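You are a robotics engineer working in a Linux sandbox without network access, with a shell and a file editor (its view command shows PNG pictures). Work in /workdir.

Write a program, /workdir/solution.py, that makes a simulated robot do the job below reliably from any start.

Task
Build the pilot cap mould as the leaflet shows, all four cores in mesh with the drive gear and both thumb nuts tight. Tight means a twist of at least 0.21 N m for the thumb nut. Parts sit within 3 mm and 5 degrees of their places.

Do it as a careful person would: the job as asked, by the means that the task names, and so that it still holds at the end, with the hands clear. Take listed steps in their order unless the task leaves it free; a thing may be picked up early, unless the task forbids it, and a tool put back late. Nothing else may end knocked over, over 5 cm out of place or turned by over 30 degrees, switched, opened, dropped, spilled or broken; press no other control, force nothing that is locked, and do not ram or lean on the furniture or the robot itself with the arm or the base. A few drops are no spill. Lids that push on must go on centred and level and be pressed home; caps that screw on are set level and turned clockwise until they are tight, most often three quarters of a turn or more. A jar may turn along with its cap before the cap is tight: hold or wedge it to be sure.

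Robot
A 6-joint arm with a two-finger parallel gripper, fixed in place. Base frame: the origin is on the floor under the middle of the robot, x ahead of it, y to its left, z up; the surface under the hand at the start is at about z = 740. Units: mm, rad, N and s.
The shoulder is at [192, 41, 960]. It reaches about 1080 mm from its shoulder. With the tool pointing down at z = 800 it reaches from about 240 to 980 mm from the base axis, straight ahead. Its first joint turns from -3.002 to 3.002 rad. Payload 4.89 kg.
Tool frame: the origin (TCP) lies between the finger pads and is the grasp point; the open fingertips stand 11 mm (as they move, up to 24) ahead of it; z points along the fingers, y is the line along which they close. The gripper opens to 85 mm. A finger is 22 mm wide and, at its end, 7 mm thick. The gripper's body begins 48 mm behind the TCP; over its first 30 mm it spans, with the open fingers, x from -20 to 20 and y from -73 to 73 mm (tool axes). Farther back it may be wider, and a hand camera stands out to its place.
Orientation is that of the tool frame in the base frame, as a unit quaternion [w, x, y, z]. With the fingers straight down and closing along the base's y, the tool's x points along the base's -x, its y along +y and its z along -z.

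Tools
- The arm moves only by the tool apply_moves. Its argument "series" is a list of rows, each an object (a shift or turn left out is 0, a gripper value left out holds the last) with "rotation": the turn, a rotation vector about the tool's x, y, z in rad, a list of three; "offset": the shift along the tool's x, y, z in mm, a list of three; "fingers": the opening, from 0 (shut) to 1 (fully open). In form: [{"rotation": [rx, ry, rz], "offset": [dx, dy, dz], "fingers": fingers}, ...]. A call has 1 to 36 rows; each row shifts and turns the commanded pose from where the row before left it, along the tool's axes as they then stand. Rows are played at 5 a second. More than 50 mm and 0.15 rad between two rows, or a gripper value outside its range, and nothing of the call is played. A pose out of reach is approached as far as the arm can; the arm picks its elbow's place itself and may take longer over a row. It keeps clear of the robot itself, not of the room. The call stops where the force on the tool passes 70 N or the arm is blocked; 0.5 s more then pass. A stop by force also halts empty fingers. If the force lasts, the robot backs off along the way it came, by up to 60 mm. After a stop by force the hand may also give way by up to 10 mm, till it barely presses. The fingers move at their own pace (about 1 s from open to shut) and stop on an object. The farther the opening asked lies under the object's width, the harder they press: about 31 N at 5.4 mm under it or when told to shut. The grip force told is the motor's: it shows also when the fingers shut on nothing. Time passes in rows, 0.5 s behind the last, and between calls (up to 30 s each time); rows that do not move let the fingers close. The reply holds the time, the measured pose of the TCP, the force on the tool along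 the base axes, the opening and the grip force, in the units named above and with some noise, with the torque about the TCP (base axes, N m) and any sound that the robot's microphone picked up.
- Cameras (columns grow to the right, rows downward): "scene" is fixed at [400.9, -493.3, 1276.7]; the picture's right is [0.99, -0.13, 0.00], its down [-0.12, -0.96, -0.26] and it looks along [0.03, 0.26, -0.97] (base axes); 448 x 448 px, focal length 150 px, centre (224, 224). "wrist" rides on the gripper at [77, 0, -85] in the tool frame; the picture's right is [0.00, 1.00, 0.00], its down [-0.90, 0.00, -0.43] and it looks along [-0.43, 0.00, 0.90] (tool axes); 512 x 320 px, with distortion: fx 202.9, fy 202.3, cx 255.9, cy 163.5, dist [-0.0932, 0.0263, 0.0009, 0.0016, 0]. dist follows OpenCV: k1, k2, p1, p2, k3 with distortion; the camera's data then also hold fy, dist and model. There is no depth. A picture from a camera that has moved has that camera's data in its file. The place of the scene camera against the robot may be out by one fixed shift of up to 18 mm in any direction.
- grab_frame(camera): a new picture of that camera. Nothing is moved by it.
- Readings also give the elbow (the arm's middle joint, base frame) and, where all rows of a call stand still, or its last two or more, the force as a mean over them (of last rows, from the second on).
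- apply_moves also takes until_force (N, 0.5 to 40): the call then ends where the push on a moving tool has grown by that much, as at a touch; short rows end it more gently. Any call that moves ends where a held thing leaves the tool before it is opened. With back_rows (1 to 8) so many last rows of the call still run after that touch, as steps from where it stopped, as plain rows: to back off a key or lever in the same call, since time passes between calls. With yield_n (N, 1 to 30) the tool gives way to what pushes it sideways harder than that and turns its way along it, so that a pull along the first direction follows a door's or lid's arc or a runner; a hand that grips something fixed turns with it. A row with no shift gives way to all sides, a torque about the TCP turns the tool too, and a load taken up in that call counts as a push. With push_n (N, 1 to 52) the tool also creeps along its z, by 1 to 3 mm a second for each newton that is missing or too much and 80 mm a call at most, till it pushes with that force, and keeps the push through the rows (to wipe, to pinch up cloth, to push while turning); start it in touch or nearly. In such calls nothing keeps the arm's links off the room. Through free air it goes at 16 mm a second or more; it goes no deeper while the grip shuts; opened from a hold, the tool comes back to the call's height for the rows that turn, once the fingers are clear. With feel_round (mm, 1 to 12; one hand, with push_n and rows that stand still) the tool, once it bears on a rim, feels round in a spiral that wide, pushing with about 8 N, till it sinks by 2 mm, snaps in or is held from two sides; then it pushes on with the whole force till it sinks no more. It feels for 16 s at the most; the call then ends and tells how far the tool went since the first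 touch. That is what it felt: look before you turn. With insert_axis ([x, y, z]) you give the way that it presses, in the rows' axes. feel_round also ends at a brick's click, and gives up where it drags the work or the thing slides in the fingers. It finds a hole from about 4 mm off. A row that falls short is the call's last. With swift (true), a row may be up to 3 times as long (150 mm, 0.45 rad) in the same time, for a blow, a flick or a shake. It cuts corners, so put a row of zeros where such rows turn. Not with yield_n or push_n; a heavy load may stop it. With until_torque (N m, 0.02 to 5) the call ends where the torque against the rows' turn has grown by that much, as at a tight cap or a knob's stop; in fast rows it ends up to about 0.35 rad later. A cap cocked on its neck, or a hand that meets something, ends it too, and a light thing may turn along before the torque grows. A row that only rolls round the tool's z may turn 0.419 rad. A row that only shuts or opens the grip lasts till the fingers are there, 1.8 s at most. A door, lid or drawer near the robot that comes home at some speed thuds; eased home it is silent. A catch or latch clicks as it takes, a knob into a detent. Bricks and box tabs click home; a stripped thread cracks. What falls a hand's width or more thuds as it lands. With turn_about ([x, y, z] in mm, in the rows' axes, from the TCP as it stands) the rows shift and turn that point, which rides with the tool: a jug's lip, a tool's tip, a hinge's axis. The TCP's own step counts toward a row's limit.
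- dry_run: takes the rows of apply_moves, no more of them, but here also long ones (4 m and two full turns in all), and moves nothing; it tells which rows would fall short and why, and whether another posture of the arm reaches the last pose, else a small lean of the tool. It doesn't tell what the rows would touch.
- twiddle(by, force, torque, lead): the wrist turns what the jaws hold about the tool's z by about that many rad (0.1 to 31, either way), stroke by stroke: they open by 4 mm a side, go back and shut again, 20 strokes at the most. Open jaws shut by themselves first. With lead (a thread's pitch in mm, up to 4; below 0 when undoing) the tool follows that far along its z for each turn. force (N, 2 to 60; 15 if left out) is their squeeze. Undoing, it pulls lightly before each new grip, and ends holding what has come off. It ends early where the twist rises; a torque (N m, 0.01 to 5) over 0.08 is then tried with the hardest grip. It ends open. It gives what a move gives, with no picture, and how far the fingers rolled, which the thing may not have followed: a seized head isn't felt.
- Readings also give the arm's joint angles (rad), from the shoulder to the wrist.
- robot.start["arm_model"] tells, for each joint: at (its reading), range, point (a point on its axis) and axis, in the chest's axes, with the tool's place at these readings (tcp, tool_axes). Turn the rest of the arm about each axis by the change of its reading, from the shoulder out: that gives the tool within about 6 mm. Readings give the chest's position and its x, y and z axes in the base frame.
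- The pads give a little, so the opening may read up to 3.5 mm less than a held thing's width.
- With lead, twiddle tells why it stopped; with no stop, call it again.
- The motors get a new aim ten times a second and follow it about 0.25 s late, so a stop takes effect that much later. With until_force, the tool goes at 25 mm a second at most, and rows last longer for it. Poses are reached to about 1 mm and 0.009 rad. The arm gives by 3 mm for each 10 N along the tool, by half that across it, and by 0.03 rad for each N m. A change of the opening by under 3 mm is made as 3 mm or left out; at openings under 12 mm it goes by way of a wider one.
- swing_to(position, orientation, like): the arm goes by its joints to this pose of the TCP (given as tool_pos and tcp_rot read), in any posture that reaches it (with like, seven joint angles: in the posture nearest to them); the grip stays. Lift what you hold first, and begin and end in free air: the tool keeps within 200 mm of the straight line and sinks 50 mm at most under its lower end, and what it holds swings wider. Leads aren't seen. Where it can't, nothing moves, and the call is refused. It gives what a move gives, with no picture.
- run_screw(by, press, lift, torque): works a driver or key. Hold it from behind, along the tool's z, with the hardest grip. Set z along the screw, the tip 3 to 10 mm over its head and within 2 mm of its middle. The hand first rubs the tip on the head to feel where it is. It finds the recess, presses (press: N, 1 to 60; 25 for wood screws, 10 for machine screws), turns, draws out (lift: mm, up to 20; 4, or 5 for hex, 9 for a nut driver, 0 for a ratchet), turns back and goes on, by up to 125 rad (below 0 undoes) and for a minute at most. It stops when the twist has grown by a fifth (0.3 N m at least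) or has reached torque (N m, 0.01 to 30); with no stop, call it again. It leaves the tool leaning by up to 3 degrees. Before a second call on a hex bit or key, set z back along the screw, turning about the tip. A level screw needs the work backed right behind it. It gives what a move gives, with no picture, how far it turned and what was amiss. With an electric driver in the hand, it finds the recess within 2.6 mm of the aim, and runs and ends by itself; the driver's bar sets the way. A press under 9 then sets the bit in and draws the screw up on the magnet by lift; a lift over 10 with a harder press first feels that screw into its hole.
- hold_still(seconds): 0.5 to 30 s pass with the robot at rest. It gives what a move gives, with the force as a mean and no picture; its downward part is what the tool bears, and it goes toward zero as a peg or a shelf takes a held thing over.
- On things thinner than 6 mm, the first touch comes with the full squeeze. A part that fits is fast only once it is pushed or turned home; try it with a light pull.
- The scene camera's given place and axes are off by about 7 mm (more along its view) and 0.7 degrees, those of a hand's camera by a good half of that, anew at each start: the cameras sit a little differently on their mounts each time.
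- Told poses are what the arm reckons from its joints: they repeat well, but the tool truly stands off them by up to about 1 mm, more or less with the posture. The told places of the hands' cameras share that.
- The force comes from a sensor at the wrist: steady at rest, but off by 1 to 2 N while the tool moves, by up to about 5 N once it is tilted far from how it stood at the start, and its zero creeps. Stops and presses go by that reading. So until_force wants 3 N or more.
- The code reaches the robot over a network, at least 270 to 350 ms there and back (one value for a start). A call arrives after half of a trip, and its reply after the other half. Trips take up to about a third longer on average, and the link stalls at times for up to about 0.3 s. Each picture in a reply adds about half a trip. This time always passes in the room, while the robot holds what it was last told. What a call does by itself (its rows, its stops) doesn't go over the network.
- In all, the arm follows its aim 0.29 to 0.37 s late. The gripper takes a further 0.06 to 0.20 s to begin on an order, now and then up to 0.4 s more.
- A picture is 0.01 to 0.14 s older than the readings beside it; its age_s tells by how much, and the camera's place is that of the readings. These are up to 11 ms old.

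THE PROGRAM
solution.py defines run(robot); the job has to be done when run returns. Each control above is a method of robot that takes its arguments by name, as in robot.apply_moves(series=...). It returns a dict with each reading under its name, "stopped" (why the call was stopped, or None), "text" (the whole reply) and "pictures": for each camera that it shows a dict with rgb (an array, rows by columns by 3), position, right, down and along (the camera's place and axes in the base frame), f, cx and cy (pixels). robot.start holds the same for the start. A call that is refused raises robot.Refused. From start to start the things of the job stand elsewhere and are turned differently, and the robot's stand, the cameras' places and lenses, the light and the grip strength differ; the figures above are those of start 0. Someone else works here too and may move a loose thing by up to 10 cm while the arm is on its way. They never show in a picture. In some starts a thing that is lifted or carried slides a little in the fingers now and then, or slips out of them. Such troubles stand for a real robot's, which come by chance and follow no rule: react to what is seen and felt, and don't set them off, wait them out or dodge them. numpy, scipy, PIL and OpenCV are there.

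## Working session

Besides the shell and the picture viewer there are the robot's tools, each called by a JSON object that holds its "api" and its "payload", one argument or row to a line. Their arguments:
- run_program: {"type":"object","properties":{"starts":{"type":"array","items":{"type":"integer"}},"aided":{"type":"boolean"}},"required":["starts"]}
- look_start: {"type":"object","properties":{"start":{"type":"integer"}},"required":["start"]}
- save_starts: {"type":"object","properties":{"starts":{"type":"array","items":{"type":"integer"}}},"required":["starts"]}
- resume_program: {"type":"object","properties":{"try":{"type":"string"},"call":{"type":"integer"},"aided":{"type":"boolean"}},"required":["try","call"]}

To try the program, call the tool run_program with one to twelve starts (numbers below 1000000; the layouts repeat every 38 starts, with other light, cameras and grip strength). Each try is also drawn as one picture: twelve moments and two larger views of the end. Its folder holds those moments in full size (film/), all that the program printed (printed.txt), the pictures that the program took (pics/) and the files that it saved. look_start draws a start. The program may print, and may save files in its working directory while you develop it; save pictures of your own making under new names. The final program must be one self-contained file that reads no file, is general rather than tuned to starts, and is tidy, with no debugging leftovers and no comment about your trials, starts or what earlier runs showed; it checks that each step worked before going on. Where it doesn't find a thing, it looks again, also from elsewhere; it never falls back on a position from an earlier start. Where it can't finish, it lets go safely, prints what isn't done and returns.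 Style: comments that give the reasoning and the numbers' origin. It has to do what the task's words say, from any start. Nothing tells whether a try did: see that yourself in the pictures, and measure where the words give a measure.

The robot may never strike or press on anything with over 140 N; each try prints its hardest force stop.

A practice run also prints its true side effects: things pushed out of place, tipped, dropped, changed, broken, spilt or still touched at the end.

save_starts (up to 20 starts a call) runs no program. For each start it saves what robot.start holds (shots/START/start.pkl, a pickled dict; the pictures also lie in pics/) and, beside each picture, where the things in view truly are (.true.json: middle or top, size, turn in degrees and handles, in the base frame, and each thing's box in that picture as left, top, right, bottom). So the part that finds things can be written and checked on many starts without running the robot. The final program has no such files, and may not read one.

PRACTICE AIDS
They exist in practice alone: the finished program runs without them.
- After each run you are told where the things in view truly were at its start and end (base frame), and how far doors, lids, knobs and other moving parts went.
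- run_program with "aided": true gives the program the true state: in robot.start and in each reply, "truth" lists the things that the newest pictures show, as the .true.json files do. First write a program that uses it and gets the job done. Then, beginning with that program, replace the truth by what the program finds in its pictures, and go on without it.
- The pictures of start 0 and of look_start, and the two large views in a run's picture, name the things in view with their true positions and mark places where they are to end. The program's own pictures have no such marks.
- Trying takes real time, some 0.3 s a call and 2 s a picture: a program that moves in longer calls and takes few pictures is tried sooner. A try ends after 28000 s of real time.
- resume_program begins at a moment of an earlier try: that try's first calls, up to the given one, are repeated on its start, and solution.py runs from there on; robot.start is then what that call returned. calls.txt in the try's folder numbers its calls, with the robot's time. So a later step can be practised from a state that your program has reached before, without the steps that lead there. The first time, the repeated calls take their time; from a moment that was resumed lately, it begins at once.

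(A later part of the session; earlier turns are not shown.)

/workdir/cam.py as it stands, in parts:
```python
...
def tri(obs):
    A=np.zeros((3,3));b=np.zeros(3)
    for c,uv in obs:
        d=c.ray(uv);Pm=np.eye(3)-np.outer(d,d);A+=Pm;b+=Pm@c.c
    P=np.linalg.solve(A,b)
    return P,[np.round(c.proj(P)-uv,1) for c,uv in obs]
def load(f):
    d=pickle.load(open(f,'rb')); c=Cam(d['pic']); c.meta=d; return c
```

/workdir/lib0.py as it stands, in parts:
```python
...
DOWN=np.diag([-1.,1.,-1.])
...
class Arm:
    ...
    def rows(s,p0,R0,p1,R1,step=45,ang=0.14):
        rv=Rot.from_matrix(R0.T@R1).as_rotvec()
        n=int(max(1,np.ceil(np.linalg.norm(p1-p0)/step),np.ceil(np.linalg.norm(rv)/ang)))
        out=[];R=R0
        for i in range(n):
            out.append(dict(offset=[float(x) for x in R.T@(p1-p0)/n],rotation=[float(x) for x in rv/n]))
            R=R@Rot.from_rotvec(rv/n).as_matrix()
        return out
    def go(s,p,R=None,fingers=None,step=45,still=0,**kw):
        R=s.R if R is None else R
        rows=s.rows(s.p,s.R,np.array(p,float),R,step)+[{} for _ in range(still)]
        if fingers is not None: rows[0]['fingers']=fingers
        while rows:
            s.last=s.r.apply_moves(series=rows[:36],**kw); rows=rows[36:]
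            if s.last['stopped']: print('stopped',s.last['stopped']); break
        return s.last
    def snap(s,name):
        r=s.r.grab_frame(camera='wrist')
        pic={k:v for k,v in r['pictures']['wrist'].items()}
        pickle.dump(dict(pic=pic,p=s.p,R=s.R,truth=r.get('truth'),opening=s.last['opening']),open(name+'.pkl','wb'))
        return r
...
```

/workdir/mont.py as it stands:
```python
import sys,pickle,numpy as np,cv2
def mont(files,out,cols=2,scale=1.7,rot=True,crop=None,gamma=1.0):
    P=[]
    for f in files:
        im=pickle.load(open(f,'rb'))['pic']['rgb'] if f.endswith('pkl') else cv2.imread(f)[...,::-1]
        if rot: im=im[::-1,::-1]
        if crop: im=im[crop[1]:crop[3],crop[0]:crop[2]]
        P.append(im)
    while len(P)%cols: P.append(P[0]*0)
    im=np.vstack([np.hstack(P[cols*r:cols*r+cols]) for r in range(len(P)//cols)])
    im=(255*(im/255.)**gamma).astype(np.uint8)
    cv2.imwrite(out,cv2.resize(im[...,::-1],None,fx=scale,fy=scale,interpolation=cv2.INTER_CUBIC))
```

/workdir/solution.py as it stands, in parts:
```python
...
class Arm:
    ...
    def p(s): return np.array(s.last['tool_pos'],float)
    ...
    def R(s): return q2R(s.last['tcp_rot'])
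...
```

View /workdir/v/b.png

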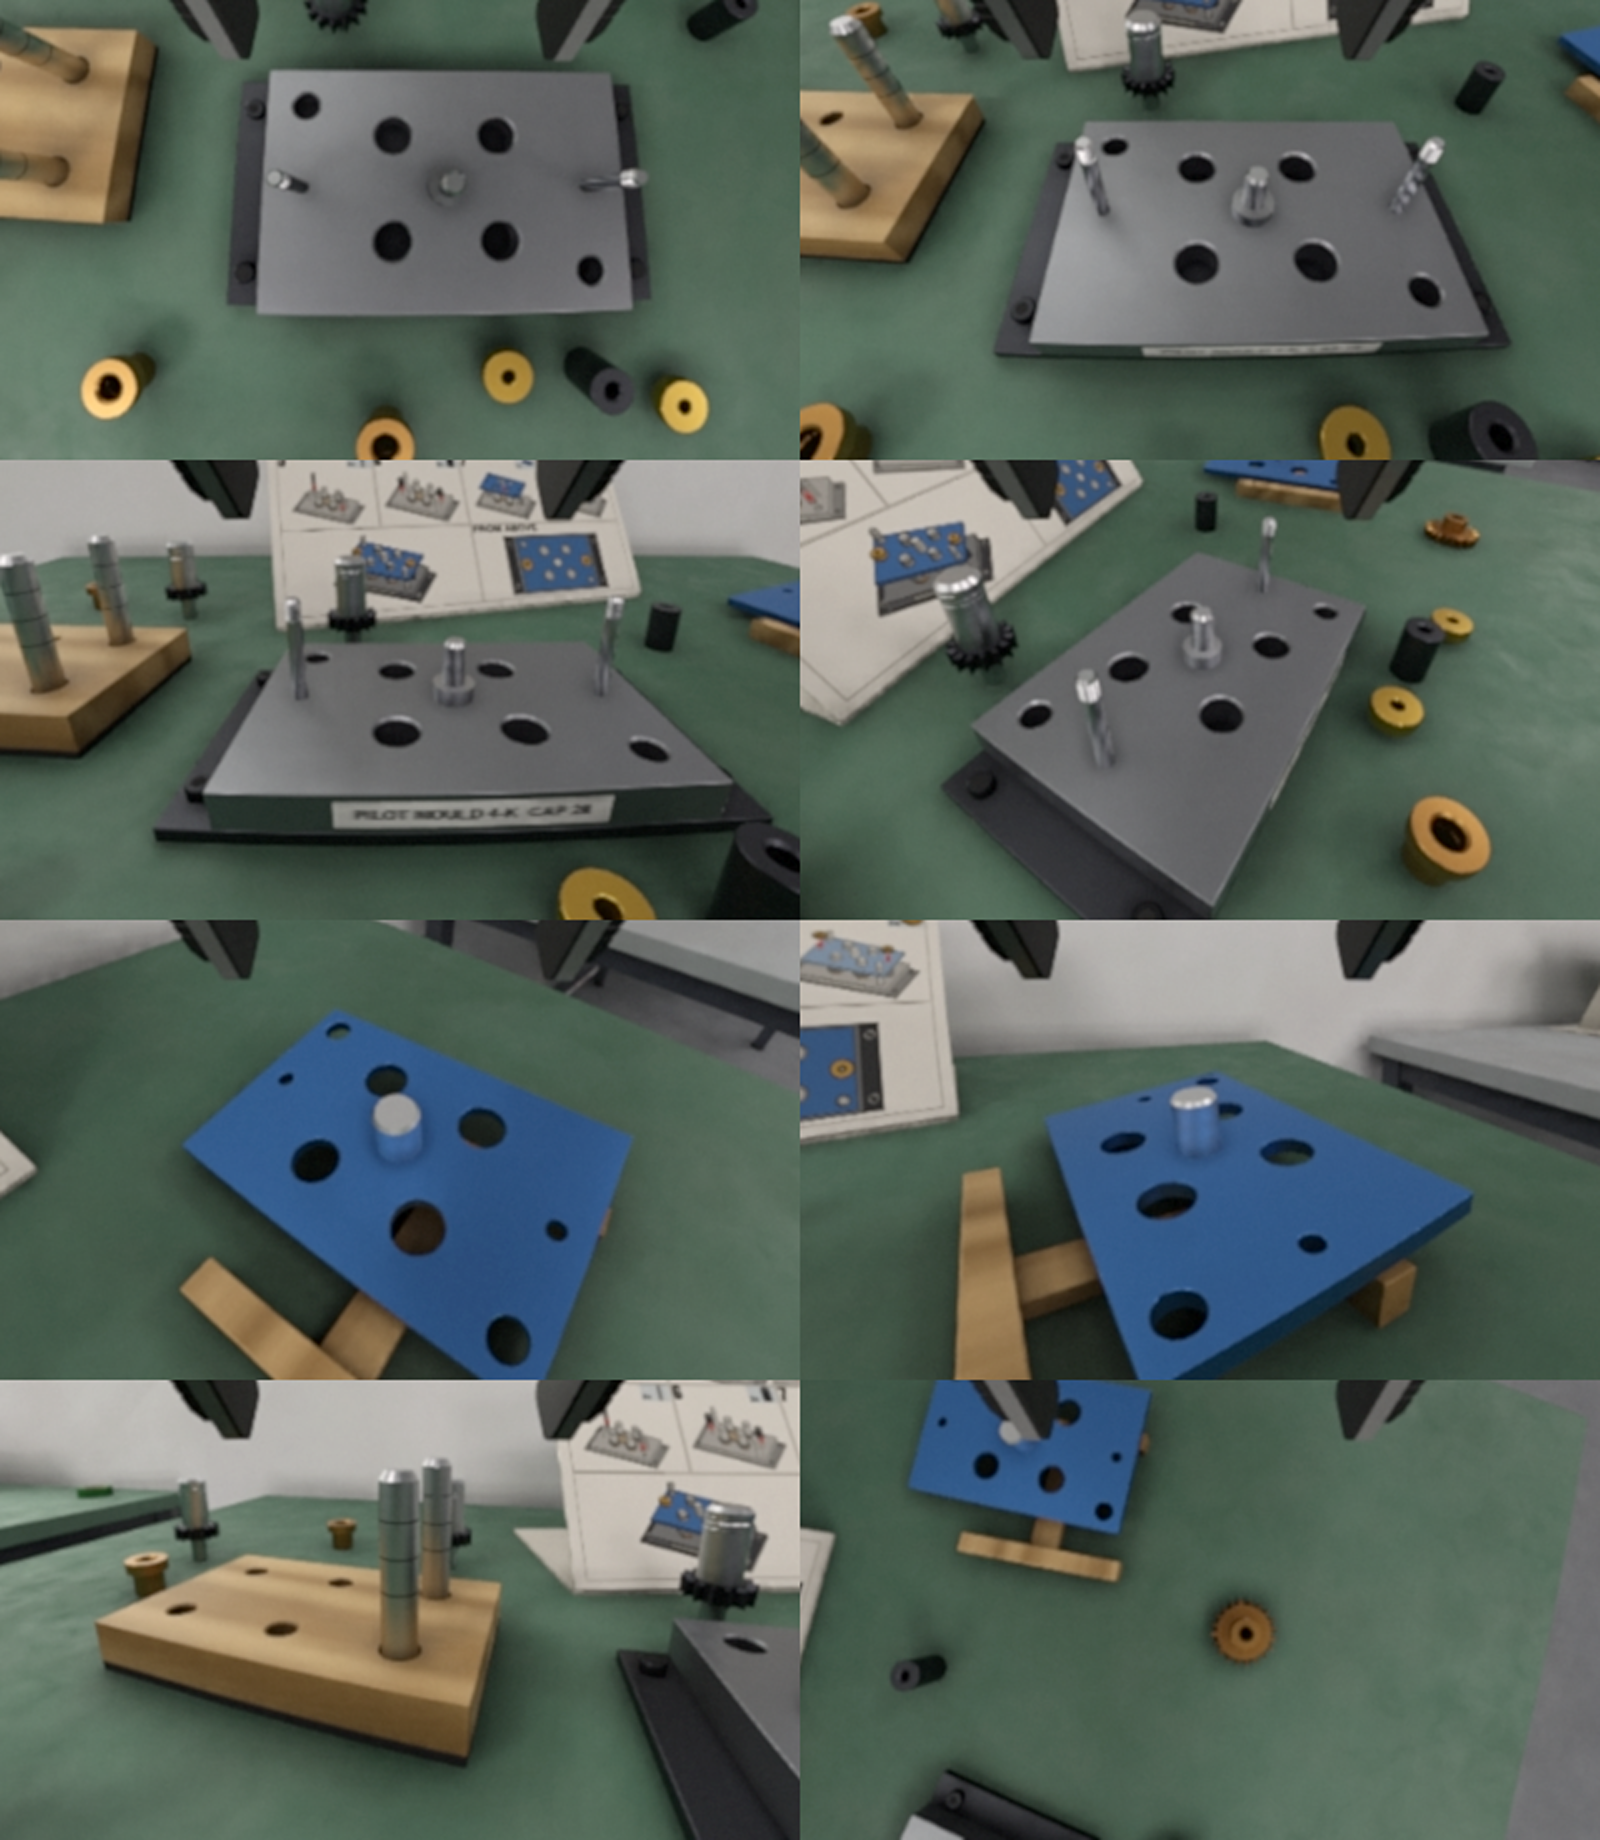

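```bash
cd /workdir; python3 - <<'E'
from cam import *
N=('base0','base1','base2','base3','plate1','plate2','pillar0','plate0')
C=[load(f'runs/005_start0/{n}.pkl') for n in N]
for t in C[0].meta['truth']: print(t)
def uv(i,x,y):
    x=(x+.5)/2-.5-400*(i%2)+56; y=(y+.5)/2-.5-230*(i//2)+90; return (C[i],np.array([511-x,319-y]))
def T(n,*o):
    P,r=tri([uv(*x) for x in o]); print(n,np.round(P,1),np.abs(r).max())
T('h1',(0,392,135),(1,1196,168),(2,396,671),(3,1128,667))
T('h2',(0,496,135),(1,1297,167),(2,495,669))
T('h3',(0,392,241),(1,1196,263),(2,396,732),(3,1221,715))
T('h4',(0,500,241),(1,1316,261),(2,525,729),(3,1271,646))
T('p1',(0,306,105),(1,1114,146),(2,316,658),(3,1035,715))
T('p2',(0,590,270),(1,1425,291),(2,649,748),(3,1324,612))
T('pin',(0,453,181),(1,1258,173),(2,455,641),(3,1202,612))
T('s1',(0,275,178),(1,1084,142),(2,293,598),(3,1087,677))
T('s2',(0,643,177),(1,1437,141),(2,617,598),(3,1269,519))
T('c1',(0,270,70),(1,1085,123),(3,972,725))
T('c2',(0,611,73),(1,1394,123),(2,590,642),(3,1196,552))
T('c3',(0,257,313),(1,1030,340),(2,205,794),(3,1215,905))
T('c4',(0,633,308),(1,1489,337),(2,732,783),(3,1365,604))
T('knob',(4,397,1114),(5,1194,1097))
T('pc1',(4,184,1144),(5,1046,1119))
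T('pc2',(4,336,1010),(5,1218,1072))
T('pc3',(4,633,1137),(5,1472,1195))
T('ph1',(4,315,1161),(5,1123,1141))
T('ph2',(4,482,1127),(5,1287,1151))
T('ph3',(4,417,1228),(5,1166,1200))
T('pp',(4,508,1340),(5,1178,1314))
T('pp',(4,338,1030),(5,1208,1081))
T('ps',(4,556,1230),(5,1312,1243))
T('ps',(4,286,1079),(5,1144,1099))
E
```

```text
{'name': 'bronze bush', 'centre': [689.0, 202.0, 754.0], 'size': [30.0, 30.0, 28.0], 'yaw': -39.0, 'tilt': 0, 'foot_top_z': [740.0, 768.0]}
{'name': 'geared core', 'centre': [809.0, -7.0, 780.0], 'size': [39.0, 40.0, 80.0], 'yaw': 149.0, 'tilt': 0, 'foot_top_z': [740.0, 820.0]}
{'name': 'bronze bush', 'centre': [476.0, -216.0, 754.0], 'size': [30.0, 30.0, 28.0], 'yaw': -159.0, 'tilt': 0, 'foot_top_z': [740.0, 768.0]}
{'name': 'geared core', 'centre': [765.0, 223.0, 780.0], 'size': [39.0, 40.0, 80.0], 'yaw': -12.0, 'tilt': 0, 'foot_top_z': [740.0, 820.0]}
{'name': 'bronze bush', 'centre': [504.0, -65.0, 754.0], 'size': [30.0, 30.0, 28.0], 'yaw': -49.0, 'tilt': 0, 'foot_top_z': [740.0, 768.0]}
{'name': 'geared core', 'centre': [730.0, -184.0, 780.0], 'size': [39.0, 40.0, 80.0], 'yaw': -95.0, 'tilt': 0, 'foot_top_z': [740.0, 820.0]}
{'name': 'bronze bush', 'centre': [842.0, 109.0, 754.0], 'size': [30.0, 30.0, 28.0], 'yaw': -44.0, 'tilt': 0, 'foot_top_z': [740.0, 768.0]}
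{'name': 'geared core', 'centre': [504.0, 89.0, 780.0], 'size': [39.0, 40.0, 80.0], 'yaw': -109.0, 'tilt': 0, 'foot_top_z': [740.0, 820.0]}
{'name': 'drive gear', 'centre': [498.0, -576.0, 753.0], 'size': [54.0, 54.0, 26.0], 'yaw': 107.0, 'tilt': 0, 'foot_top_z': [740.0, 766.0]}
{'name': 'guide pillar', 'centre': [622.0, -18.0, 796.0], 'size': [16.0, 16.0, 100.0], 'yaw': -92.0, 'tilt': 0, 'foot_top_z': [746.0, 846.0]}
{'name': 'black spacer', 'centre': [505.0, -336.0, 759.0], 'size': [24.0, 24.0, 38.0], 'yaw': -159.0, 'tilt': 0, 'foot_top_z': [740.0, 778.0]}
{'name': 'guide pillar', 'centre': [686.0, -20.0, 796.0], 'size': [16.0, 16.0, 100.0], 'yaw': -92.0, 'tilt': 0, 'foot_top_z': [746.0, 846.0]}
{'name': 'black spacer', 'centre': [733.0, -447.0, 759.0], 'size': [24.0, 24.0, 38.0], 'yaw': 152.0, 'tilt': 0, 'foot_top_z': [740.0, 778.0]}
{'name': 'stripper plate', 'centre': [733.0, -659.0, 775.0], 'size': [196.0, 128.0, 37.0], 'yaw': -171.0, 'tilt': 8, 'foot_top_z': [748.0, 802.0]}
{'name': 'thumb nut', 'centre': [486.0, -390.0, 748.0], 'size': [28.0, 28.0, 16.0], 'yaw': 104.0, 'tilt': 0, 'foot_top_z': [740.0, 756.0]}
{'name': 'thumb nut', 'centre': [507.0, -286.0, 748.0], 'size': [28.0, 28.0, 16.0], 'yaw': 67.0, 'tilt': 0, 'foot_top_z': [740.0, 756.0]}
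h1 [ 645.1 -217.7  767.9] 0.8
h2 [ 645.3 -278.2  768.1] 0.4
h3 [ 584.9 -218.   767.4] 0.5
h4 [ 584.7 -278.3  768.1] 0.5
p1 [ 663.  -166.2  767.5] 0.6
p2 [ 567.9 -329.4  768. ] 0.9
pin [ 615.7 -248.1  800.5] 0.6
s1 [ 614.9 -167.3  823.6] 0.5
s2 [ 615.5 -330.2  823.5] 0.5
c1 [ 684.4 -143.9  767.7] 0.7
c2 [ 685.8 -354.3  766.5] 1.5
c3 [ 545.5 -144.7  767.5] 1.4
c4 [ 546.  -352.7  767.7] 1.4
knob [ 732.1 -656.   792.2] 0.1
pc1 [ 821.8 -582.   755.3] 0.4
pc2 [ 841.1 -707.3  772.9] 0.2
pc3 [ 647.9 -737.9  772.8] 0.5
ph1 [ 758.  -624.5  762.3] 0.0
ph2 [ 708.5 -693.9  769.7] 0.0
ph3 [ 699.  -634.5  760.9] 0.1
pp [ 645.6 -626.   758.1] 0.4
pp [ 822.6 -693.4  772.2] 0.0
ps [ 653.7 -673.1  764.6] 0.0
ps [ 814.1 -645.8  765.9] 0.3
```

```bash
cd /workdir; cat > truth.py <<'E'
import json,numpy as np
def truth(i):
    T={}
    for c in ('scene','wrist'):
        d=json.load(open(f'/workdir/shots/{i}/pics/000_{c}.true.json'))
        for t in d['things']: T[(t['name'],tuple(t['centre']))]=t
    return list(T.values())
E
python3 - <<'E'
from truth import *
import pickle
for i in range(38):
    T=truth(i)
    s=pickle.load(open(f'shots/{i}/start.pkl','rb'))
    far=[(t['name'].split()[-1],int(np.hypot(t['centre'][0]-60,t['centre'][1]))) for t in T if not 380<np.hypot(t['centre'][0]-60,t['centre'][1])<870]
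    md=min((np.hypot(a['centre'][0]-b['centre'][0],a['centre'][1]-b['centre'][1]),a['name'],b['name']) for k,a in enumerate(T) for b in T[:k] if 'holder' not in a['name']+b['name'])
    print(i,far,int(md[0]),md[1:],s['arm_model']['point'][0],np.round(s['joint angles'],1)[4:6])
E
```

```text
0 [('plate', 941)] 50 ('thumb nut', 'black spacer') [60.0, 0.0, 0.0] [1.7 1.6]
1 [] 63 ('guide pillar', 'guide pillar') [60.0, 0.0, 0.0] [1.7 1.6]
2 [('bush', 348), ('plate', 900)] 63 ('guide pillar', 'guide pillar') [60.0, 0.0, 0.0] [1.7 1.6]
3 [('spacer', 873), ('plate', 958)] 64 ('guide pillar', 'guide pillar') [60.0, 0.0, 0.0] [1.8 1.6]
4 [('core', 314), ('gear', 899), ('plate', 965)] 64 ('guide pillar', 'guide pillar') [60.0, 0.0, 0.0] [1.8 1.6]
5 [('core', 368), ('plate', 870)] 54 ('thumb nut', 'black spacer') [60.0, 0.0, 0.0] [1.9 1.6]
6 [('core', 320), ('plate', 977)] 59 ('bronze bush', 'bronze bush') [60.0, 0.0, 0.0] [1.8 1.6]
7 [('plate', 991)] 64 ('guide pillar', 'guide pillar') [60.0, 0.0, 0.0] [1.8 1.6]
8 [('core', 305), ('spacer', 934), ('plate', 976)] 64 ('guide pillar', 'guide pillar') [60.0, 0.0, 0.0] [1.7 1.6]
9 [('core', 379), ('bush', 902), ('plate', 1017)] 61 ('guide pillar', 'geared core') [60.0, 0.0, 0.0] [1.7 1.6]
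10 [('core', 872)] 54 ('thumb nut', 'black spacer') [60.0, 0.0, 0.0] [1.7 1.6]
11 [('bush', 376), ('bush', 302)] 63 ('guide pillar', 'guide pillar') [60.0, 0.0, 0.0] [1.9 1.6]
12 [('core', 369)] 64 ('guide pillar', 'guide pillar') [60.0, 0.0, 0.0] [1.8 1.6]
13 [('bush', 899), ('spacer', 933), ('nut', 875)] 61 ('guide pillar', 'geared core') [60.0, 0.0, 0.0] [1.8 1.6]
14 [('plate', 970)] 64 ('guide pillar', 'guide pillar') [60.0, 0.0, 0.0] [1.7 1.6]
15 [('core', 323), ('plate', 973)] 64 ('guide pillar', 'guide pillar') [60.0, 0.0, 0.0] [1.9 1.6]
16 [('plate', 885)] 60 ('thumb nut', 'black spacer') [60.0, 0.0, 0.0] [1.8 1.6]
17 [('spacer', 995), ('plate', 897)] 28 ('geared core', 'bronze bush') [60.0, 0.0, 0.0] [1.7 1.6]
18 [('plate', 1032), ('nut', 871)] 64 ('guide pillar', 'guide pillar') [60.0, 0.0, 0.0] [1.9 1.6]
19 [('spacer', 910), ('plate', 1034), ('nut', 1035)] 63 ('guide pillar', 'guide pillar') [60.0, 0.0, 0.0] [1.8 1.6]
20 [('core', 323), ('plate', 956)] 63 ('bronze bush', 'geared core') [60.0, 0.0, 0.0] [1.8 1.6]
21 [('core', 344), ('plate', 951)] 28 ('geared core', 'bronze bush') [60.0, 0.0, 0.0] [1.7 1.6]
22 [('bush', 302), ('plate', 956)] 64 ('guide pillar', 'guide pillar') [60.0, 0.0, 0.0] [1.9 1.6]
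23 [('plate', 941), ('nut', 982), ('nut', 1051)] 63 ('guide pillar', 'guide pillar') [60.0, 0.0, 0.0] [1.8 1.6]
24 [('plate', 968), ('nut', 885)] 64 ('guide pillar', 'guide pillar') [60.0, 0.0, 0.0] [1.9 1.6]
25 [('core', 317), ('bush', 906)] 55 ('bronze bush', 'bronze bush') [60.0, 0.0, 0.0] [1.7 1.6]
26 [('bush', 371)] 64 ('guide pillar', 'guide pillar') [60.0, 0.0, 0.0] [1.7 1.6]
27 [('core', 375), ('spacer', 882), ('plate', 914), ('nut', 941)] 39 ('geared core', 'bronze bush') [60.0, 0.0, 0.0] [1.8 1.6]
28 [('core', 367)] 64 ('guide pillar', 'guide pillar') [60.0, 0.0, 0.0] [1.7 1.6]
29 [('bush', 322), ('core', 371), ('gear', 871), ('plate', 1025)] 34 ('bronze bush', 'geared core') [60.0, 0.0, 0.0] [1.7 1.6]
30 [('bush', 359)] 64 ('guide pillar', 'guide pillar') [60.0, 0.0, 0.0] [1.7 1.6]
31 [('plate', 1018), ('nut', 964)] 51 ('guide pillar', 'geared core') [60.0, 0.0, 0.0] [1.7 1.6]
32 [('bush', 379), ('plate', 998)] 55 ('thumb nut', 'black spacer') [60.0, 0.0, 0.0] [1.7 1.6]
33 [('bush', 915), ('plate', 1039), ('nut', 928)] 64 ('guide pillar', 'guide pillar') [60.0, 0.0, 0.0] [1.8 1.6]
34 [('bush', 896), ('spacer', 918), ('plate', 999)] 63 ('guide pillar', 'guide pillar') [60.0, 0.0, 0.0] [1.7 1.6]
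35 [('bush', 349), ('plate', 1008)] 64 ('guide pillar', 'guide pillar') [60.0, 0.0, 0.0] [1.9 1.6]
36 [('bush', 368), ('plate', 957)] 64 ('guide pillar', 'guide pillar') [60.0, 0.0, 0.0] [1.7 1.6]
37 [('bush', 379), ('plate', 904)] 64 ('guide pillar', 'guide pillar') [60.0, 0.0, 0.0] [1.7 1.6]
```

```bash
cd /workdir; cat lib0.py > solution.py; cat >> solution.py <<'E'
def show(tag,r):
    print(tag,r['t'],r['tool_pos'],r['tcp_rot'],r['force'],r.get('mean force'),r['opening'],r['grasp_force'],r['stopped'])
def run(robot):
    a=Arm(robot)
    show('go',a.go([420,-100,900],DOWN))
    for i in range(3): show('hold',robot.hold_still(seconds=0.5))
    for i in range(3): show('zero',robot.apply_moves(series=[{}]))
    for i in range(5): show('0.3x',robot.apply_moves(series=[{'offset':[0.3,0,0]}]))
    for i in range(5): show('-0.3x',robot.apply_moves(series=[{'offset':[-0.3,0,0]}]))
    for i in range(4): show('0.3y',robot.apply_moves(series=[{'offset':[0,0.3,0]}]))
    for i in range(4): show('-0.3y',robot.apply_moves(series=[{'offset':[0,-0.3,0]}]))
    for i in range(3):
        show('40y',robot.apply_moves(series=[{'offset':[0,40,0]}]*2))
        show('-40y',robot.apply_moves(series=[{'offset':[0,-40,0]}]*2))
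    for i in range(2):
        show('40y',robot.apply_moves(series=[{'offset':[0,40,0]}]*2+[{}]*3))
        show('-40y',robot.apply_moves(series=[{'offset':[0,-40,0]}]*2+[{}]*3))
    a.last=robot.hold_still(seconds=0.5)
    for w in (1,0.6,0.35,0.0):
        a.go([420,-100,775],DOWN)
        a.last=robot.apply_moves(series=[{'fingers':w}]); show('f',a.last)
        a.snap('f%d'%(w*100))
        r=a.go([420,-100,735],DOWN,step=2,until_force=4); show('touch',r); print(r['text'])
        show('zero',robot.apply_moves(series=[{},{}]))
        show('zero',robot.apply_moves(series=[{},{}]))
        a.last=robot.apply_moves(series=[{'offset':[0,0,-5]},{}]); show('up5',a.last)
    a.go([420,-100,900],DOWN)
    t=time.time()
    r=robot.dry_run(series=a.rows(a.p,a.R,np.array([900,-600,900.]),DOWN,step=100)); print(r,time.time()-t)
E
```

```text
(no output)
```

{"api": "run_program", "payload": {
  "starts": [0]
}}

```text
start 0: the program ran to its end; ended at 97 s after 66 calls; force stops 0; side effects: none; picture: runs/006_start0/film.png
truly, at the start (base frame, mm): bronze bush middle [689.0, 202.0, 754.0], turned -39.0 degrees; geared core middle [809.0, -7.0, 780.0], turned 149.0 degrees; bronze bush middle [476.0, -216.0, 754.0], turned -159.0 degrees; geared core middle [765.0, 223.0, 780.0], turned -12.0 degrees; bronze bush middle [504.0, -65.0, 754.0], turned -49.0 degrees; geared core middle [730.0, -184.0, 780.0], turned -95.0 degrees; bronze bush middle [842.0, 109.0, 754.0], turned -44.0 degrees; geared core middle [504.0, 89.0, 780.0], turned -109.0 degrees; drive gear middle [498.0, -576.0, 753.0], turned 107.0 degrees; guide pillar middle [622.0, -18.0, 796.0], turned -92.0 degrees; black spacer middle [505.0, -336.0, 759.0], turned -159.0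 degrees; guide pillar middle [686.0, -20.0, 796.0], turned -92.0 degrees; black spacer middle [733.0, -447.0, 759.0], turned 152.0 degrees; stripper plate middle [733.0, -659.0, 775.0], turned -171.0 degrees; thumb nut middle [486.0, -390.0, 748.0], turned 104.0 degrees; thumb nut middle [507.0, -286.0, 748.0], turned 67.0 degrees
truly, at the end (base frame, mm): bronze bush middle [689.0, 202.0, 754.0], turned -39.0 degrees; geared core middle [809.0, -7.0, 780.0], turned 149.0 degrees; bronze bush middle [476.0, -216.0, 754.0], turned -159.0 degrees; geared core middle [765.0, 223.0, 780.0], turned -12.0 degrees; bronze bush middle [504.0, -65.0, 754.0], turned -49.0 degrees; geared core middle [730.0, -184.0, 780.0], turned -95.0 degrees; bronze bush middle [842.0, 109.0, 754.0], turned -44.0 degrees; geared core middle [504.0, 89.0, 780.0], turned -109.0 degrees; drive gear middle [498.0, -576.0, 753.0], turned 107.0 degrees; guide pillar middle [622.0, -18.0, 796.0], turned -92.0 degrees; black spacer middle [505.0, -336.0, 759.0], turned -159.0 degrees; guide pillar middle [686.0, -20.0, 796.0], turned -92.0 degrees; black spacer middle [733.0, -447.0, 759.0], turned 152.0 degrees; stripper plate middle [733.0, -659.0, 775.0], turned -171.0 degrees; thumb nut middle [486.0, -390.0, 748.0], turned 104.0 degrees; thumb nut middle [507.0, -286.0, 748.0], turned 67.0 degrees
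.0, 0.9]
ft_torque: [0.0, 0.03, 0.0]
opening: 30.4
grasp_force: 0.1
joint angles: [-0.639, 0.255, 0.0, 2.517, 2.773, 1.571, -0.639]
elbow: [150.1, -58.0, 1371.1]
joints allow a turn about the tool's z of: [3.665, -2.269]
chest position: [-0.1, 0.1, 959.9]
chest axes: [[1.0, 0.0, 0.0], [0.0, 1.0, 0.0], [0.0, 0.0, 1.0]]
stopped in row 8: the force on the tool changed by as much as was asked; the commanded pose now lies on the row's line, as far along as the tool got
zero 81.9 [419.9, -100.1, 763.5] [0.0, 0.0, 1.0, 0.0] [0.3, -0.1, 1.1] [0.25, -0.09, 1.07] 30.4 0.1 None
zero 83.3 [419.9, -100.1, 763.5] [0.0, 0.0, 1.0, 0.0] [0.3, -0.5, 1.2] [0.23, -0.08, 1.01] 30.4 0.1 None
up5 84.7 [420.0, -100.1, 768.7] [0.0, 0.0, 1.0, 0.0] [0.5, -0.1, -0.3] None 30.4 0.1 None
f 87.7 [419.9, -100.0, 774.6] [0.0, 0.0, 1.0, 0.0] [0.4, -0.2, 0.0] [0.34, -0.17, -0.41] 0.0 23.0 None
stopped stopped in row 8: the force on the tool changed by as much as was asked; the commanded pose now lies on the row's line, as far along as the tool got
touch 90.5 [419.9, -99.9, 763.9] [0.0, 0.0, 1.0, 0.0] [0.3, 0.0, 1.3] None 0.0 22.9 stopped in row 8: the force on the tool changed by as much as was asked; the commanded pose now lies on the row's line, as far along as the tool got
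t: 90.5
tool_pos: [419.9, -99.9, 763.9]
tcp_rot: [0.0, 0.0, 1.0, 0.0]
force: [0.3, 0.0, 1.3]
ft_torque: [0.02, 0.06, 0.01]
opening: 0.0
grasp_force: 22.9
joint angles: [-0.639, 0.255, 0.0, 2.517, 2.772, 1.571, -0.639]
elbow: [150.1, -57.9, 1370.9]
joints allow a turn about the tool's z of: [3.665, -2.269]
chest position: [-0.1, 0.1, 959.9]
chest axes: [[1.0, 0.0, 0.0], [0.0, 1.0, 0.0], [0.0, 0.0, 1.0]]
stopped in row 8: the force on the tool changed by as much as was asked; the commanded pose now lies on the row's line, as far along as the tool got
zero 91.9 [419.9, -99.9, 763.9] [0.0, 0.0, 1.0, 0.0] [0.6, -0.1, 0.4] [0.34, -0.34, 0.52] 0.0 22.5 None
zero 93.4 [419.9, -99.9, 763.9] [0.0, 0.0, 1.0, 0.0] [0.6, -0.2, 0.7] [0.33, -0.39, 0.47] 0.0 22.7 None
up5 94.8 [419.9, -100.1, 769.0] [0.0, 0.0, 1.0, 0.0] [0.1, -0.6, 0.3] None 0.0 23.3 None
{'stopped': None, 'text': 'would fall short: row 6, 7 (row 6: joint 3 at its end (1 is at the shoulder); short by 29.0 mm and 0.0 rad; no clear posture reaches the last pose from here)', 'would fall short': 'row 6, 7 (row 6: joint 3 at its end (1 is at the shoulder); short by 29.0 mm and 0.0 rad; no clear posture reaches the last pose from here)', 'pictures': {}} 0.42618393898010254
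```

```bash
cd /workdir; grep -E "^(go|hold|zero|-?0.3|-?40y|f |touch|up5)" runs/006_start0/printed.txt | cut -c1-150; python3 - <<'E'
from mont import *
mont([f'runs/006_start0/f{n}.pkl' for n in (100,60,35,0)],'v/b.png',2,1.5,gamma=0.6,rot=False)
E
```

```text
go 3.5 [419.1, -100.5, 899.8] [0.0, 0.0, 1.0, 0.0] [0.2, -0.6, 0.9] None 85.2 0.0 None
hold 4.9 [419.1, -100.6, 899.8] [0.0, 0.0, 1.0, 0.0] [0.1, -0.8, 1.1] [0.11, -0.76, 0.65] 85.2 0.1 None
hold 6.3 [419.1, -100.6, 899.8] [0.0, 0.0, 1.0, 0.0] [0.1, -0.8, 0.8] [0.17, -0.76, 0.61] 85.2 0.1 None
hold 7.6 [419.1, -100.6, 899.8] [0.0, 0.0, 1.0, 0.0] [0.3, -0.7, 0.5] [0.14, -0.74, 0.64] 85.2 0.1 None
zero 9.7 [419.2, -99.7, 900.0] [0.0, 0.0, 1.0, 0.0] [0.4, -0.9, 0.1] [0.22, -0.78, 0.51] 85.2 0.1 None
zero 10.9 [419.2, -99.8, 900.0] [0.0, 0.0, 1.0, 0.0] [0.4, -0.9, 0.1] [0.51, -0.87, 0.0] 85.2 0.1 None
zero 12.2 [419.2, -99.8, 900.0] [0.0, 0.0, 1.0, 0.0] [0.5, -0.8, 0.0] [0.52, -0.84, -0.04] 85.2 0.0 None
0.3x 13.4 [419.2, -99.8, 900.0] [0.0, 0.0, 1.0, 0.0] [0.4, -0.7, 0.1] None 85.2 0.0 None
0.3x 14.7 [419.2, -99.8, 900.0] [0.0, 0.0, 1.0, 0.0] [0.2, -1.1, 0.1] None 85.2 0.1 None
0.3x 15.9 [419.2, -99.8, 900.0] [0.0, 0.0, 1.0, 0.0] [0.5, -0.5, 0.0] None 85.2 0.0 None
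0.3x 17.2 [418.2, -99.5, 899.8] [0.0, 0.0, 1.0, 0.0] [0.1, -1.1, 0.2] None 85.2 0.0 None
0.3x 18.4 [418.3, -99.5, 899.9] [0.0, 0.0, 1.0, 0.0] [0.3, -1.0, 0.1] None 85.2 0.1 None
-0.3x 19.6 [418.3, -99.5, 899.9] [0.0, 0.0, 1.0, 0.0] [0.2, -1.2, -0.3] None 85.2 0.1 None
-0.3x 20.7 [418.3, -99.5, 899.9] [0.0, 0.0, 1.0, 0.0] [0.1, -1.0, -0.2] None 85.2 0.1 None
-0.3x 21.9 [419.3, -99.7, 899.9] [0.0, 0.0, 1.0, 0.0] [0.0, -0.5, 0.0] None 85.2 0.0 None
-0.3x 23.1 [419.3, -99.7, 899.9] [0.0, 0.0, 1.0, 0.0] [0.3, -0.6, 0.1] None 85.2 0.0 None
-0.3x 24.4 [419.3, -99.7, 899.9] [0.0, 0.0, 1.0, 0.0] [0.1, -0.6, 0.0] None 85.2 0.0 None
0.3y 25.6 [419.2, -99.7, 899.9] [0.0, 0.0, 1.0, 0.0] [0.2, -0.8, 0.3] None 85.2 0.1 None
0.3y 26.9 [419.3, -99.7, 899.9] [0.0, 0.0, 1.0, 0.0] [0.3, -0.6, 0.1] None 85.2 0.1 None
0.3y 28.2 [419.4, -98.7, 900.0] [0.0, 0.0, 1.0, 0.0] [0.3, 0.0, 0.3] None 85.2 0.1 None
0.3y 29.4 [419.4, -98.7, 900.0] [0.0, 0.0, 1.0, 0.0] [0.1, -0.3, -0.1] None 85.2 0.0 None
-0.3y 30.6 [419.4, -98.8, 900.0] [0.0, 0.0, 1.0, 0.0] [0.2, 0.0, 0.1] None 85.2 0.1 None
-0.3y 31.9 [419.4, -98.8, 900.0] [0.0, 0.0, 1.0, 0.0] [0.2, -0.4, 0.2] None 85.2 0.1 None
-0.3y 33.0 [419.1, -99.8, 899.7] [0.0, 0.0, 1.0, 0.0] [0.2, 0.1, 0.1] None 85.2 0.1 None
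-0.3y 34.3 [419.1, -99.7, 899.7] [0.0, 0.0, 1.0, 0.0] [0.3, 0.3, 0.2] None 85.2 0.1 None
40y 35.7 [419.5, -19.9, 900.3] [0.0, 0.0, 1.0, -0.002] [0.0, -0.4, 0.5] None 85.2 0.0 None
-40y 37.2 [419.3, -100.3, 899.5] [0.001, 0.0, 1.0, 0.002] [0.4, -0.4, -0.3] None 85.2 0.1 None
40y 38.6 [418.8, -19.0, 900.0] [0.0, 0.0, 1.0, -0.002] [0.4, -0.3, 0.3] None 85.2 0.0 None
-40y 40.1 [419.5, -100.3, 899.7] [0.0, 0.0, 1.0, 0.002] [0.3, 0.2, 0.3] None 85.2 0.1 None
40y 41.6 [419.4, -19.4, 899.8] [0.0, 0.0, 1.0, -0.002] [0.2, -0.6, -0.5] None 85.2 0.1 None
-40y 43.0 [419.5, -100.0, 899.6] [0.0, 0.0, 1.0, 0.002] [0.2, -0.4, 0.6] None 85.2 0.1 None
40y 45.0 [419.4, -19.8, 900.0] [0.0, 0.0, 1.0, 0.0] [0.1, -1.7, 0.4] [0.45, -0.46, 0.24] 85.2 0.0 None
-40y 47.0 [419.5, -100.2, 899.8] [0.0, 0.0, 1.0, 0.0] [0.1, 0.9, 0.5] [0.11, -0.1, 0.3] 85.2 0.2 None
40y 49.1 [419.5, -19.5, 899.9] [0.0, 0.0, 1.0, 0.0] [0.4, -1.0, 0.2] [0.49, -0.25, 0.23] 85.2 0.0 None
-40y 51.2 [420.0, -100.2, 899.8] [0.0, 0.0, 1.0, 0.0] [0.8, 0.2, -0.3] [0.68, -0.61, 0.01] 85.2 0.1 None
f 55.3 [419.7, -99.7, 775.3] [0.0, 0.0, 1.0, 0.0] [0.6, -0.5, 0.5] [0.61, -0.11, 0.57] 85.2 0.0 None
touch 59.7 [419.9, -99.8, 750.9] [0.0, 0.0, 1.0, 0.0] [1.0, -0.3, 1.8] None 85.2 0.2 stopped in row 15: the force on the tool changed by as much as wa
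zero 61.2 [420.0, -99.9, 750.9] [0.0, 0.0, 1.0, 0.0] [1.1, -0.3, 1.1] [0.97, -0.24, 1.09] 85.2 0.1 None
zero 62.5 [420.0, -99.9, 750.9] [0.0, 0.0, 1.0, 0.0] [1.1, -0.3, 1.2] [1.02, -0.24, 1.08] 85.2 0.1 None
up5 64.0 [420.2, -99.8, 756.1] [0.0, 0.0, 1.0, 0.0] [0.4, -0.1, -0.3] None 85.2 0.1 None
f 67.1 [419.7, -99.8, 774.4] [0.0, 0.0, 1.0, 0.0] [-0.4, -0.6, -0.5] [-0.09, -0.48, -0.52] 51.2 0.1 None
touch 70.3 [419.6, -100.1, 760.8] [0.0, 0.0, 1.0, 0.0] [0.0, -0.3, -0.1] None 51.2 0.1 stopped in row 9: the force on the tool changed by as much as w
zero 71.8 [419.6, -100.1, 760.8] [0.0, 0.0, 1.0, 0.0] [-0.3, 0.4, -0.1] [0.01, 0.02, -0.18] 51.2 0.0 None
zero 73.2 [419.6, -100.1, 760.8] [0.0, 0.0, 1.0, 0.0] [0.0, -0.1, -0.2] [-0.03, 0.0, -0.16] 51.2 0.0 None
up5 74.6 [419.6, -99.6, 765.6] [0.0, 0.0, 1.0, 0.0] [-0.3, -0.3, -0.1] None 51.2 0.1 None
f 77.4 [419.6, -100.0, 775.1] [0.0, 0.0, 1.0, 0.0] [0.5, -0.8, -0.2] [0.67, -0.7, -0.07] 30.4 0.1 None
touch 80.5 [420.0, -100.1, 763.5] [0.0, 0.0, 1.0, 0.0] [0.2, 0.0, 0.9] None 30.4 0.1 stopped in row 8: the force on the tool changed by as much as was
zero 81.9 [419.9, -100.1, 763.5] [0.0, 0.0, 1.0, 0.0] [0.3, -0.1, 1.1] [0.25, -0.09, 1.07] 30.4 0.1 None
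zero 83.3 [419.9, -100.1, 763.5] [0.0, 0.0, 1.0, 0.0] [0.3, -0.5, 1.2] [0.23, -0.08, 1.01] 30.4 0.1 None
up5 84.7 [420.0, -100.1, 768.7] [0.0, 0.0, 1.0, 0.0] [0.5, -0.1, -0.3] None 30.4 0.1 None
f 87.7 [419.9, -100.0, 774.6] [0.0, 0.0, 1.0, 0.0] [0.4, -0.2, 0.0] [0.34, -0.17, -0.41] 0.0 23.0 None
touch 90.5 [419.9, -99.9, 763.9] [0.0, 0.0, 1.0, 0.0] [0.3, 0.0, 1.3] None 0.0 22.9 stopped in row 8: the force on the tool changed by as much as was 
zero 91.9 [419.9, -99.9, 763.9] [0.0, 0.0, 1.0, 0.0] [0.6, -0.1, 0.4] [0.34, -0.34, 0.52] 0.0 22.5 None
zero 93.4 [419.9, -99.9, 763.9] [0.0, 0.0, 1.0, 0.0] [0.6, -0.2, 0.7] [0.33, -0.39, 0.47] 0.0 22.7 None
up5 94.8 [419.9, -100.1, 769.0] [0.0, 0.0, 1.0, 0.0] [0.1, -0.6, 0.3] None 0.0 23.3 None
```

View /workdir/v/b.png

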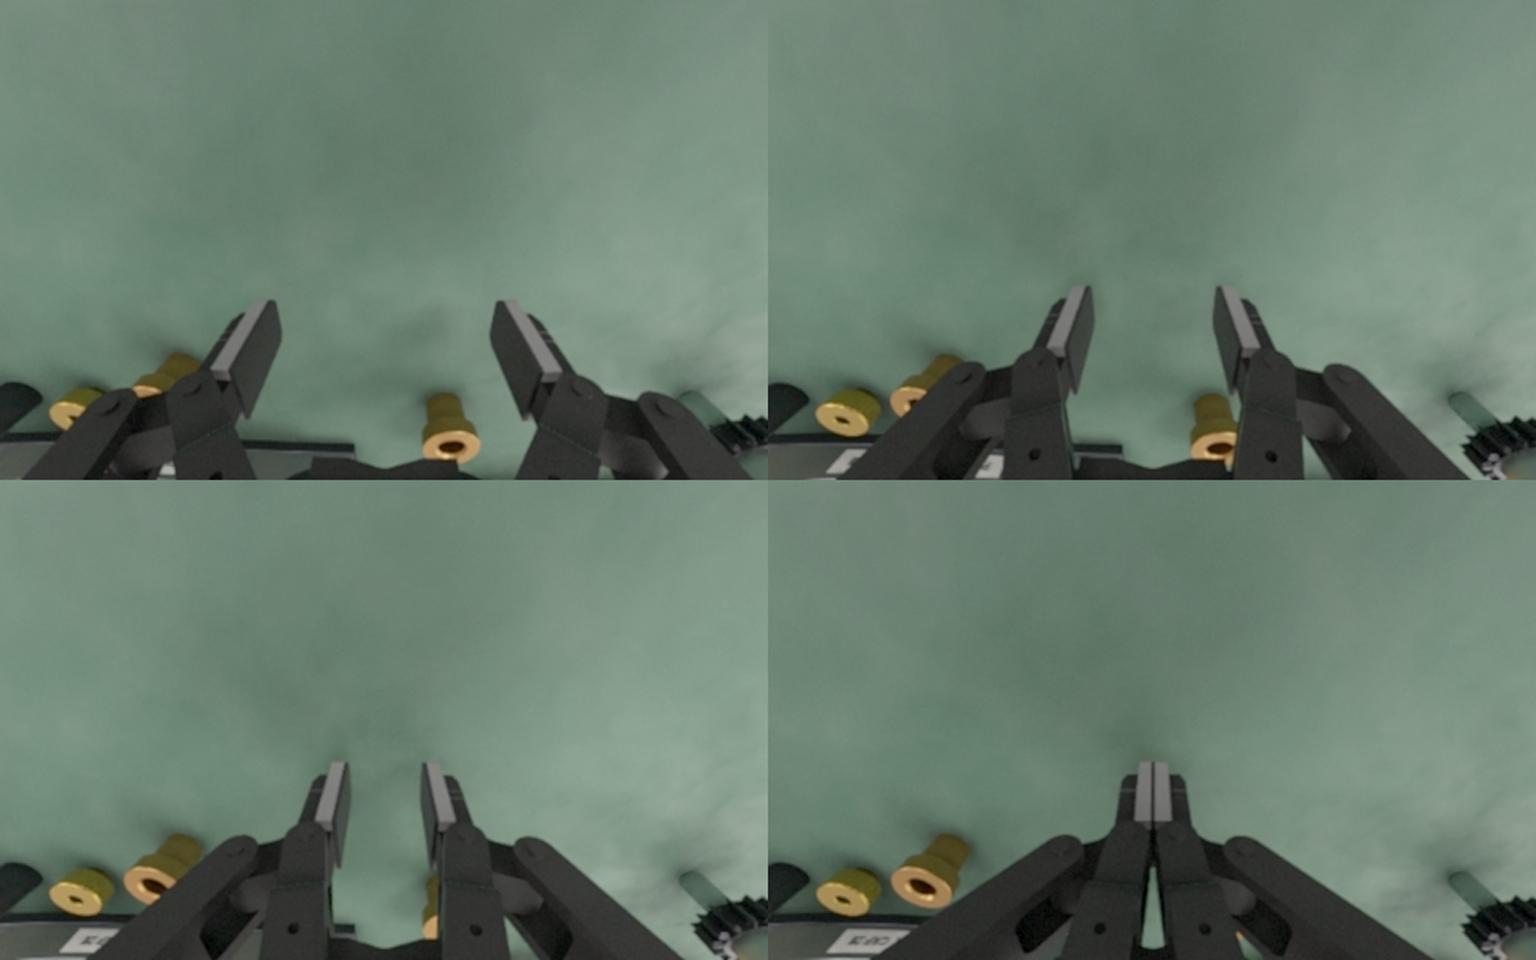

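```bash
cd /workdir; mkdir -p src; cat > lib1.py <<'E'
import numpy as np, time, pickle, cv2
from scipy.spatial.transform import Rotation
UP=np.array([0,0,1.]); DOWN=np.diag([-1.,1.,-1.])
SHOULDER=np.array([60.,0,960])
def rot(v): return Rotation.from_rotvec(v).as_matrix()
def rotvec(R): return Rotation.from_matrix(R).as_rotvec()
def unit(v): return v/np.linalg.norm(v)
def wrap(a): return (a+np.pi)%(2*np.pi)-np.pi
def q2R(q): return Rotation.from_quat([q[1],q[2],q[3],q[0]]).as_matrix()
def heading(a): return np.array([np.cos(a),np.sin(a),0.])
def attitude(yaw,lean=(0,0)):
    return rot([lean[1],-lean[0],0])@rot([0,0,yaw])@DOWN
def yaw_lean(R):
    z=R[:,2]; s=np.hypot(z[0],z[1]); lean=z[:2]*(np.arctan2(s,-z[2])/s if s>1e-9 else 1)
    M=rot([-lean[1],lean[0],0])@R@DOWN
    return np.arctan2(M[1,0],M[0,0]),lean
def joints(p,R):
    z=R[:,2]; W=p-242*z-SHOULDER; r=np.hypot(W[0],W[1])
    if r<150: return None
    q1=np.arctan2(W[1],W[0])-np.arcsin(133.5/r); e=heading(q1); n=heading(q1+np.pi/2)
    a=unit(np.cross(z,n)); W1=W-100*a; r,h=W1@e,W1[2]
    c=(r*r+h*h-425**2-392**2)/(2*425*392)
    if abs(c)>1: return None
    q3=np.arccos(c); q2=np.arctan2(r,h)-np.arctan2(392*np.sin(q3),425+392*c)
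    return np.array([q1,q2,q3,q2+q3+np.pi/2-np.arctan2(a@e,a[2]),np.arccos(z@n),np.arctan2(np.cross(-a,R[:,0])@z,-a@R[:,0])])
def azimuth(p): return np.arctan2(p[1],p[0]-60)
class Hand:
    def __init__(s,robot):
        s.robot=robot; s.read(robot.start); s.sync(); s.shots=[]
    def read(s,r):
        s.r=r; s.p=np.array(r['tool_pos'],float); s.R=q2R(r['tcp_rot']); s.w=r['opening']; return r
    def sync(s): s.cp,s.cR=s.p.copy(),s.R.copy()
    def leg(s,p0,R0,p1,R1,step):
        def roll(p,R):
            y,l=yaw_lean(R); W=p-242*R[:,2]-SHOULDER
            q1=np.arctan2(W[1],W[0])-np.arcsin(min(1,133.5/np.hypot(W[0],W[1])))
            return q1+wrap(y-q1),l
        (y0,l0),(y1,l1)=roll(p0,R0),roll(p1,R1)
        n=int(max(1,np.ceil(np.linalg.norm(p1-p0)/step),np.ceil(np.hypot(y1-y0,np.linalg.norm(l1-l0))/0.135)))
        return [(p0+(p1-p0)*t,attitude(y0+(y1-y0)*t,l0+(l1-l0)*t)) for t in np.arange(1,n+1)/n]
    def play(s,poses,fingers=None,**kw):
        while poses:
            rows=[];p,R=s.cp,s.cR; p0=p
            for p1,R1 in poses[:36]:
                rows.append(dict(offset=(R.T@(p1-p)).tolist(),rotation=rotvec(R.T@R1).tolist())); p,R=p1,R1
            if fingers is not None: rows[0]['fingers']=float(fingers)
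            r=s.read(s.robot.apply_moves(series=rows,**kw)); poses=poses[36:]
            if r['stopped'] or np.linalg.norm(s.p-p)>8:
                d=p-p0
                s.sync(); return False
            s.cp,s.cR=p,R
        return True
    def go(s,*way,step=45,still=1,fingers=None,**kw):
        poses=[];p,R=s.cp,s.cR
        for p1,R1 in way:
            p1=np.array(p1,float); R1=R if R1 is None else R1
            poses+=s.leg(p,R,p1,R1,step); p,R=p1,R1
        return s.play(poses+[(p,R)]*still,fingers,**kw)
    def snap(s,tag=''):
        r=s.robot.grab_frame(camera='wrist')
        d=dict(pic=dict(r['pictures']['wrist']),p=s.p,R=s.R,truth=r.get('truth'),opening=s.w,tag=tag)
        s.shots.append(d); return d
    def dump(s): pickle.dump(s.shots,open('shots.pkl','wb'))
E
cat lib1.py > solution.py; cat >> solution.py <<'E'
def run(robot):
    h=Hand(robot)
    V=[(380,a,1000,0) for a in (-65,-40,-15,10,35)]+[(610,a,1000,0) for a in (28,10,-8,-26,-44,-62)]+[(800,a,1000,0) for a in (-58,-46)]+[(770,a,1110,0) for a in (-46,-32,-16,0,16)]
    for r,a,z,l in V:
        a=np.radians(a); p=np.array([60,0,z])+r*heading(a)
        ok=h.go((p,attitude(a,l*heading(a)[:2])))
        print(ok,np.round(h.p-p,1),np.round(joints(h.p,h.R)-np.delete(h.r['joint angles'],2),3))
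        h.snap('survey')
    h.dump()
E
```

```text
(no output)
```

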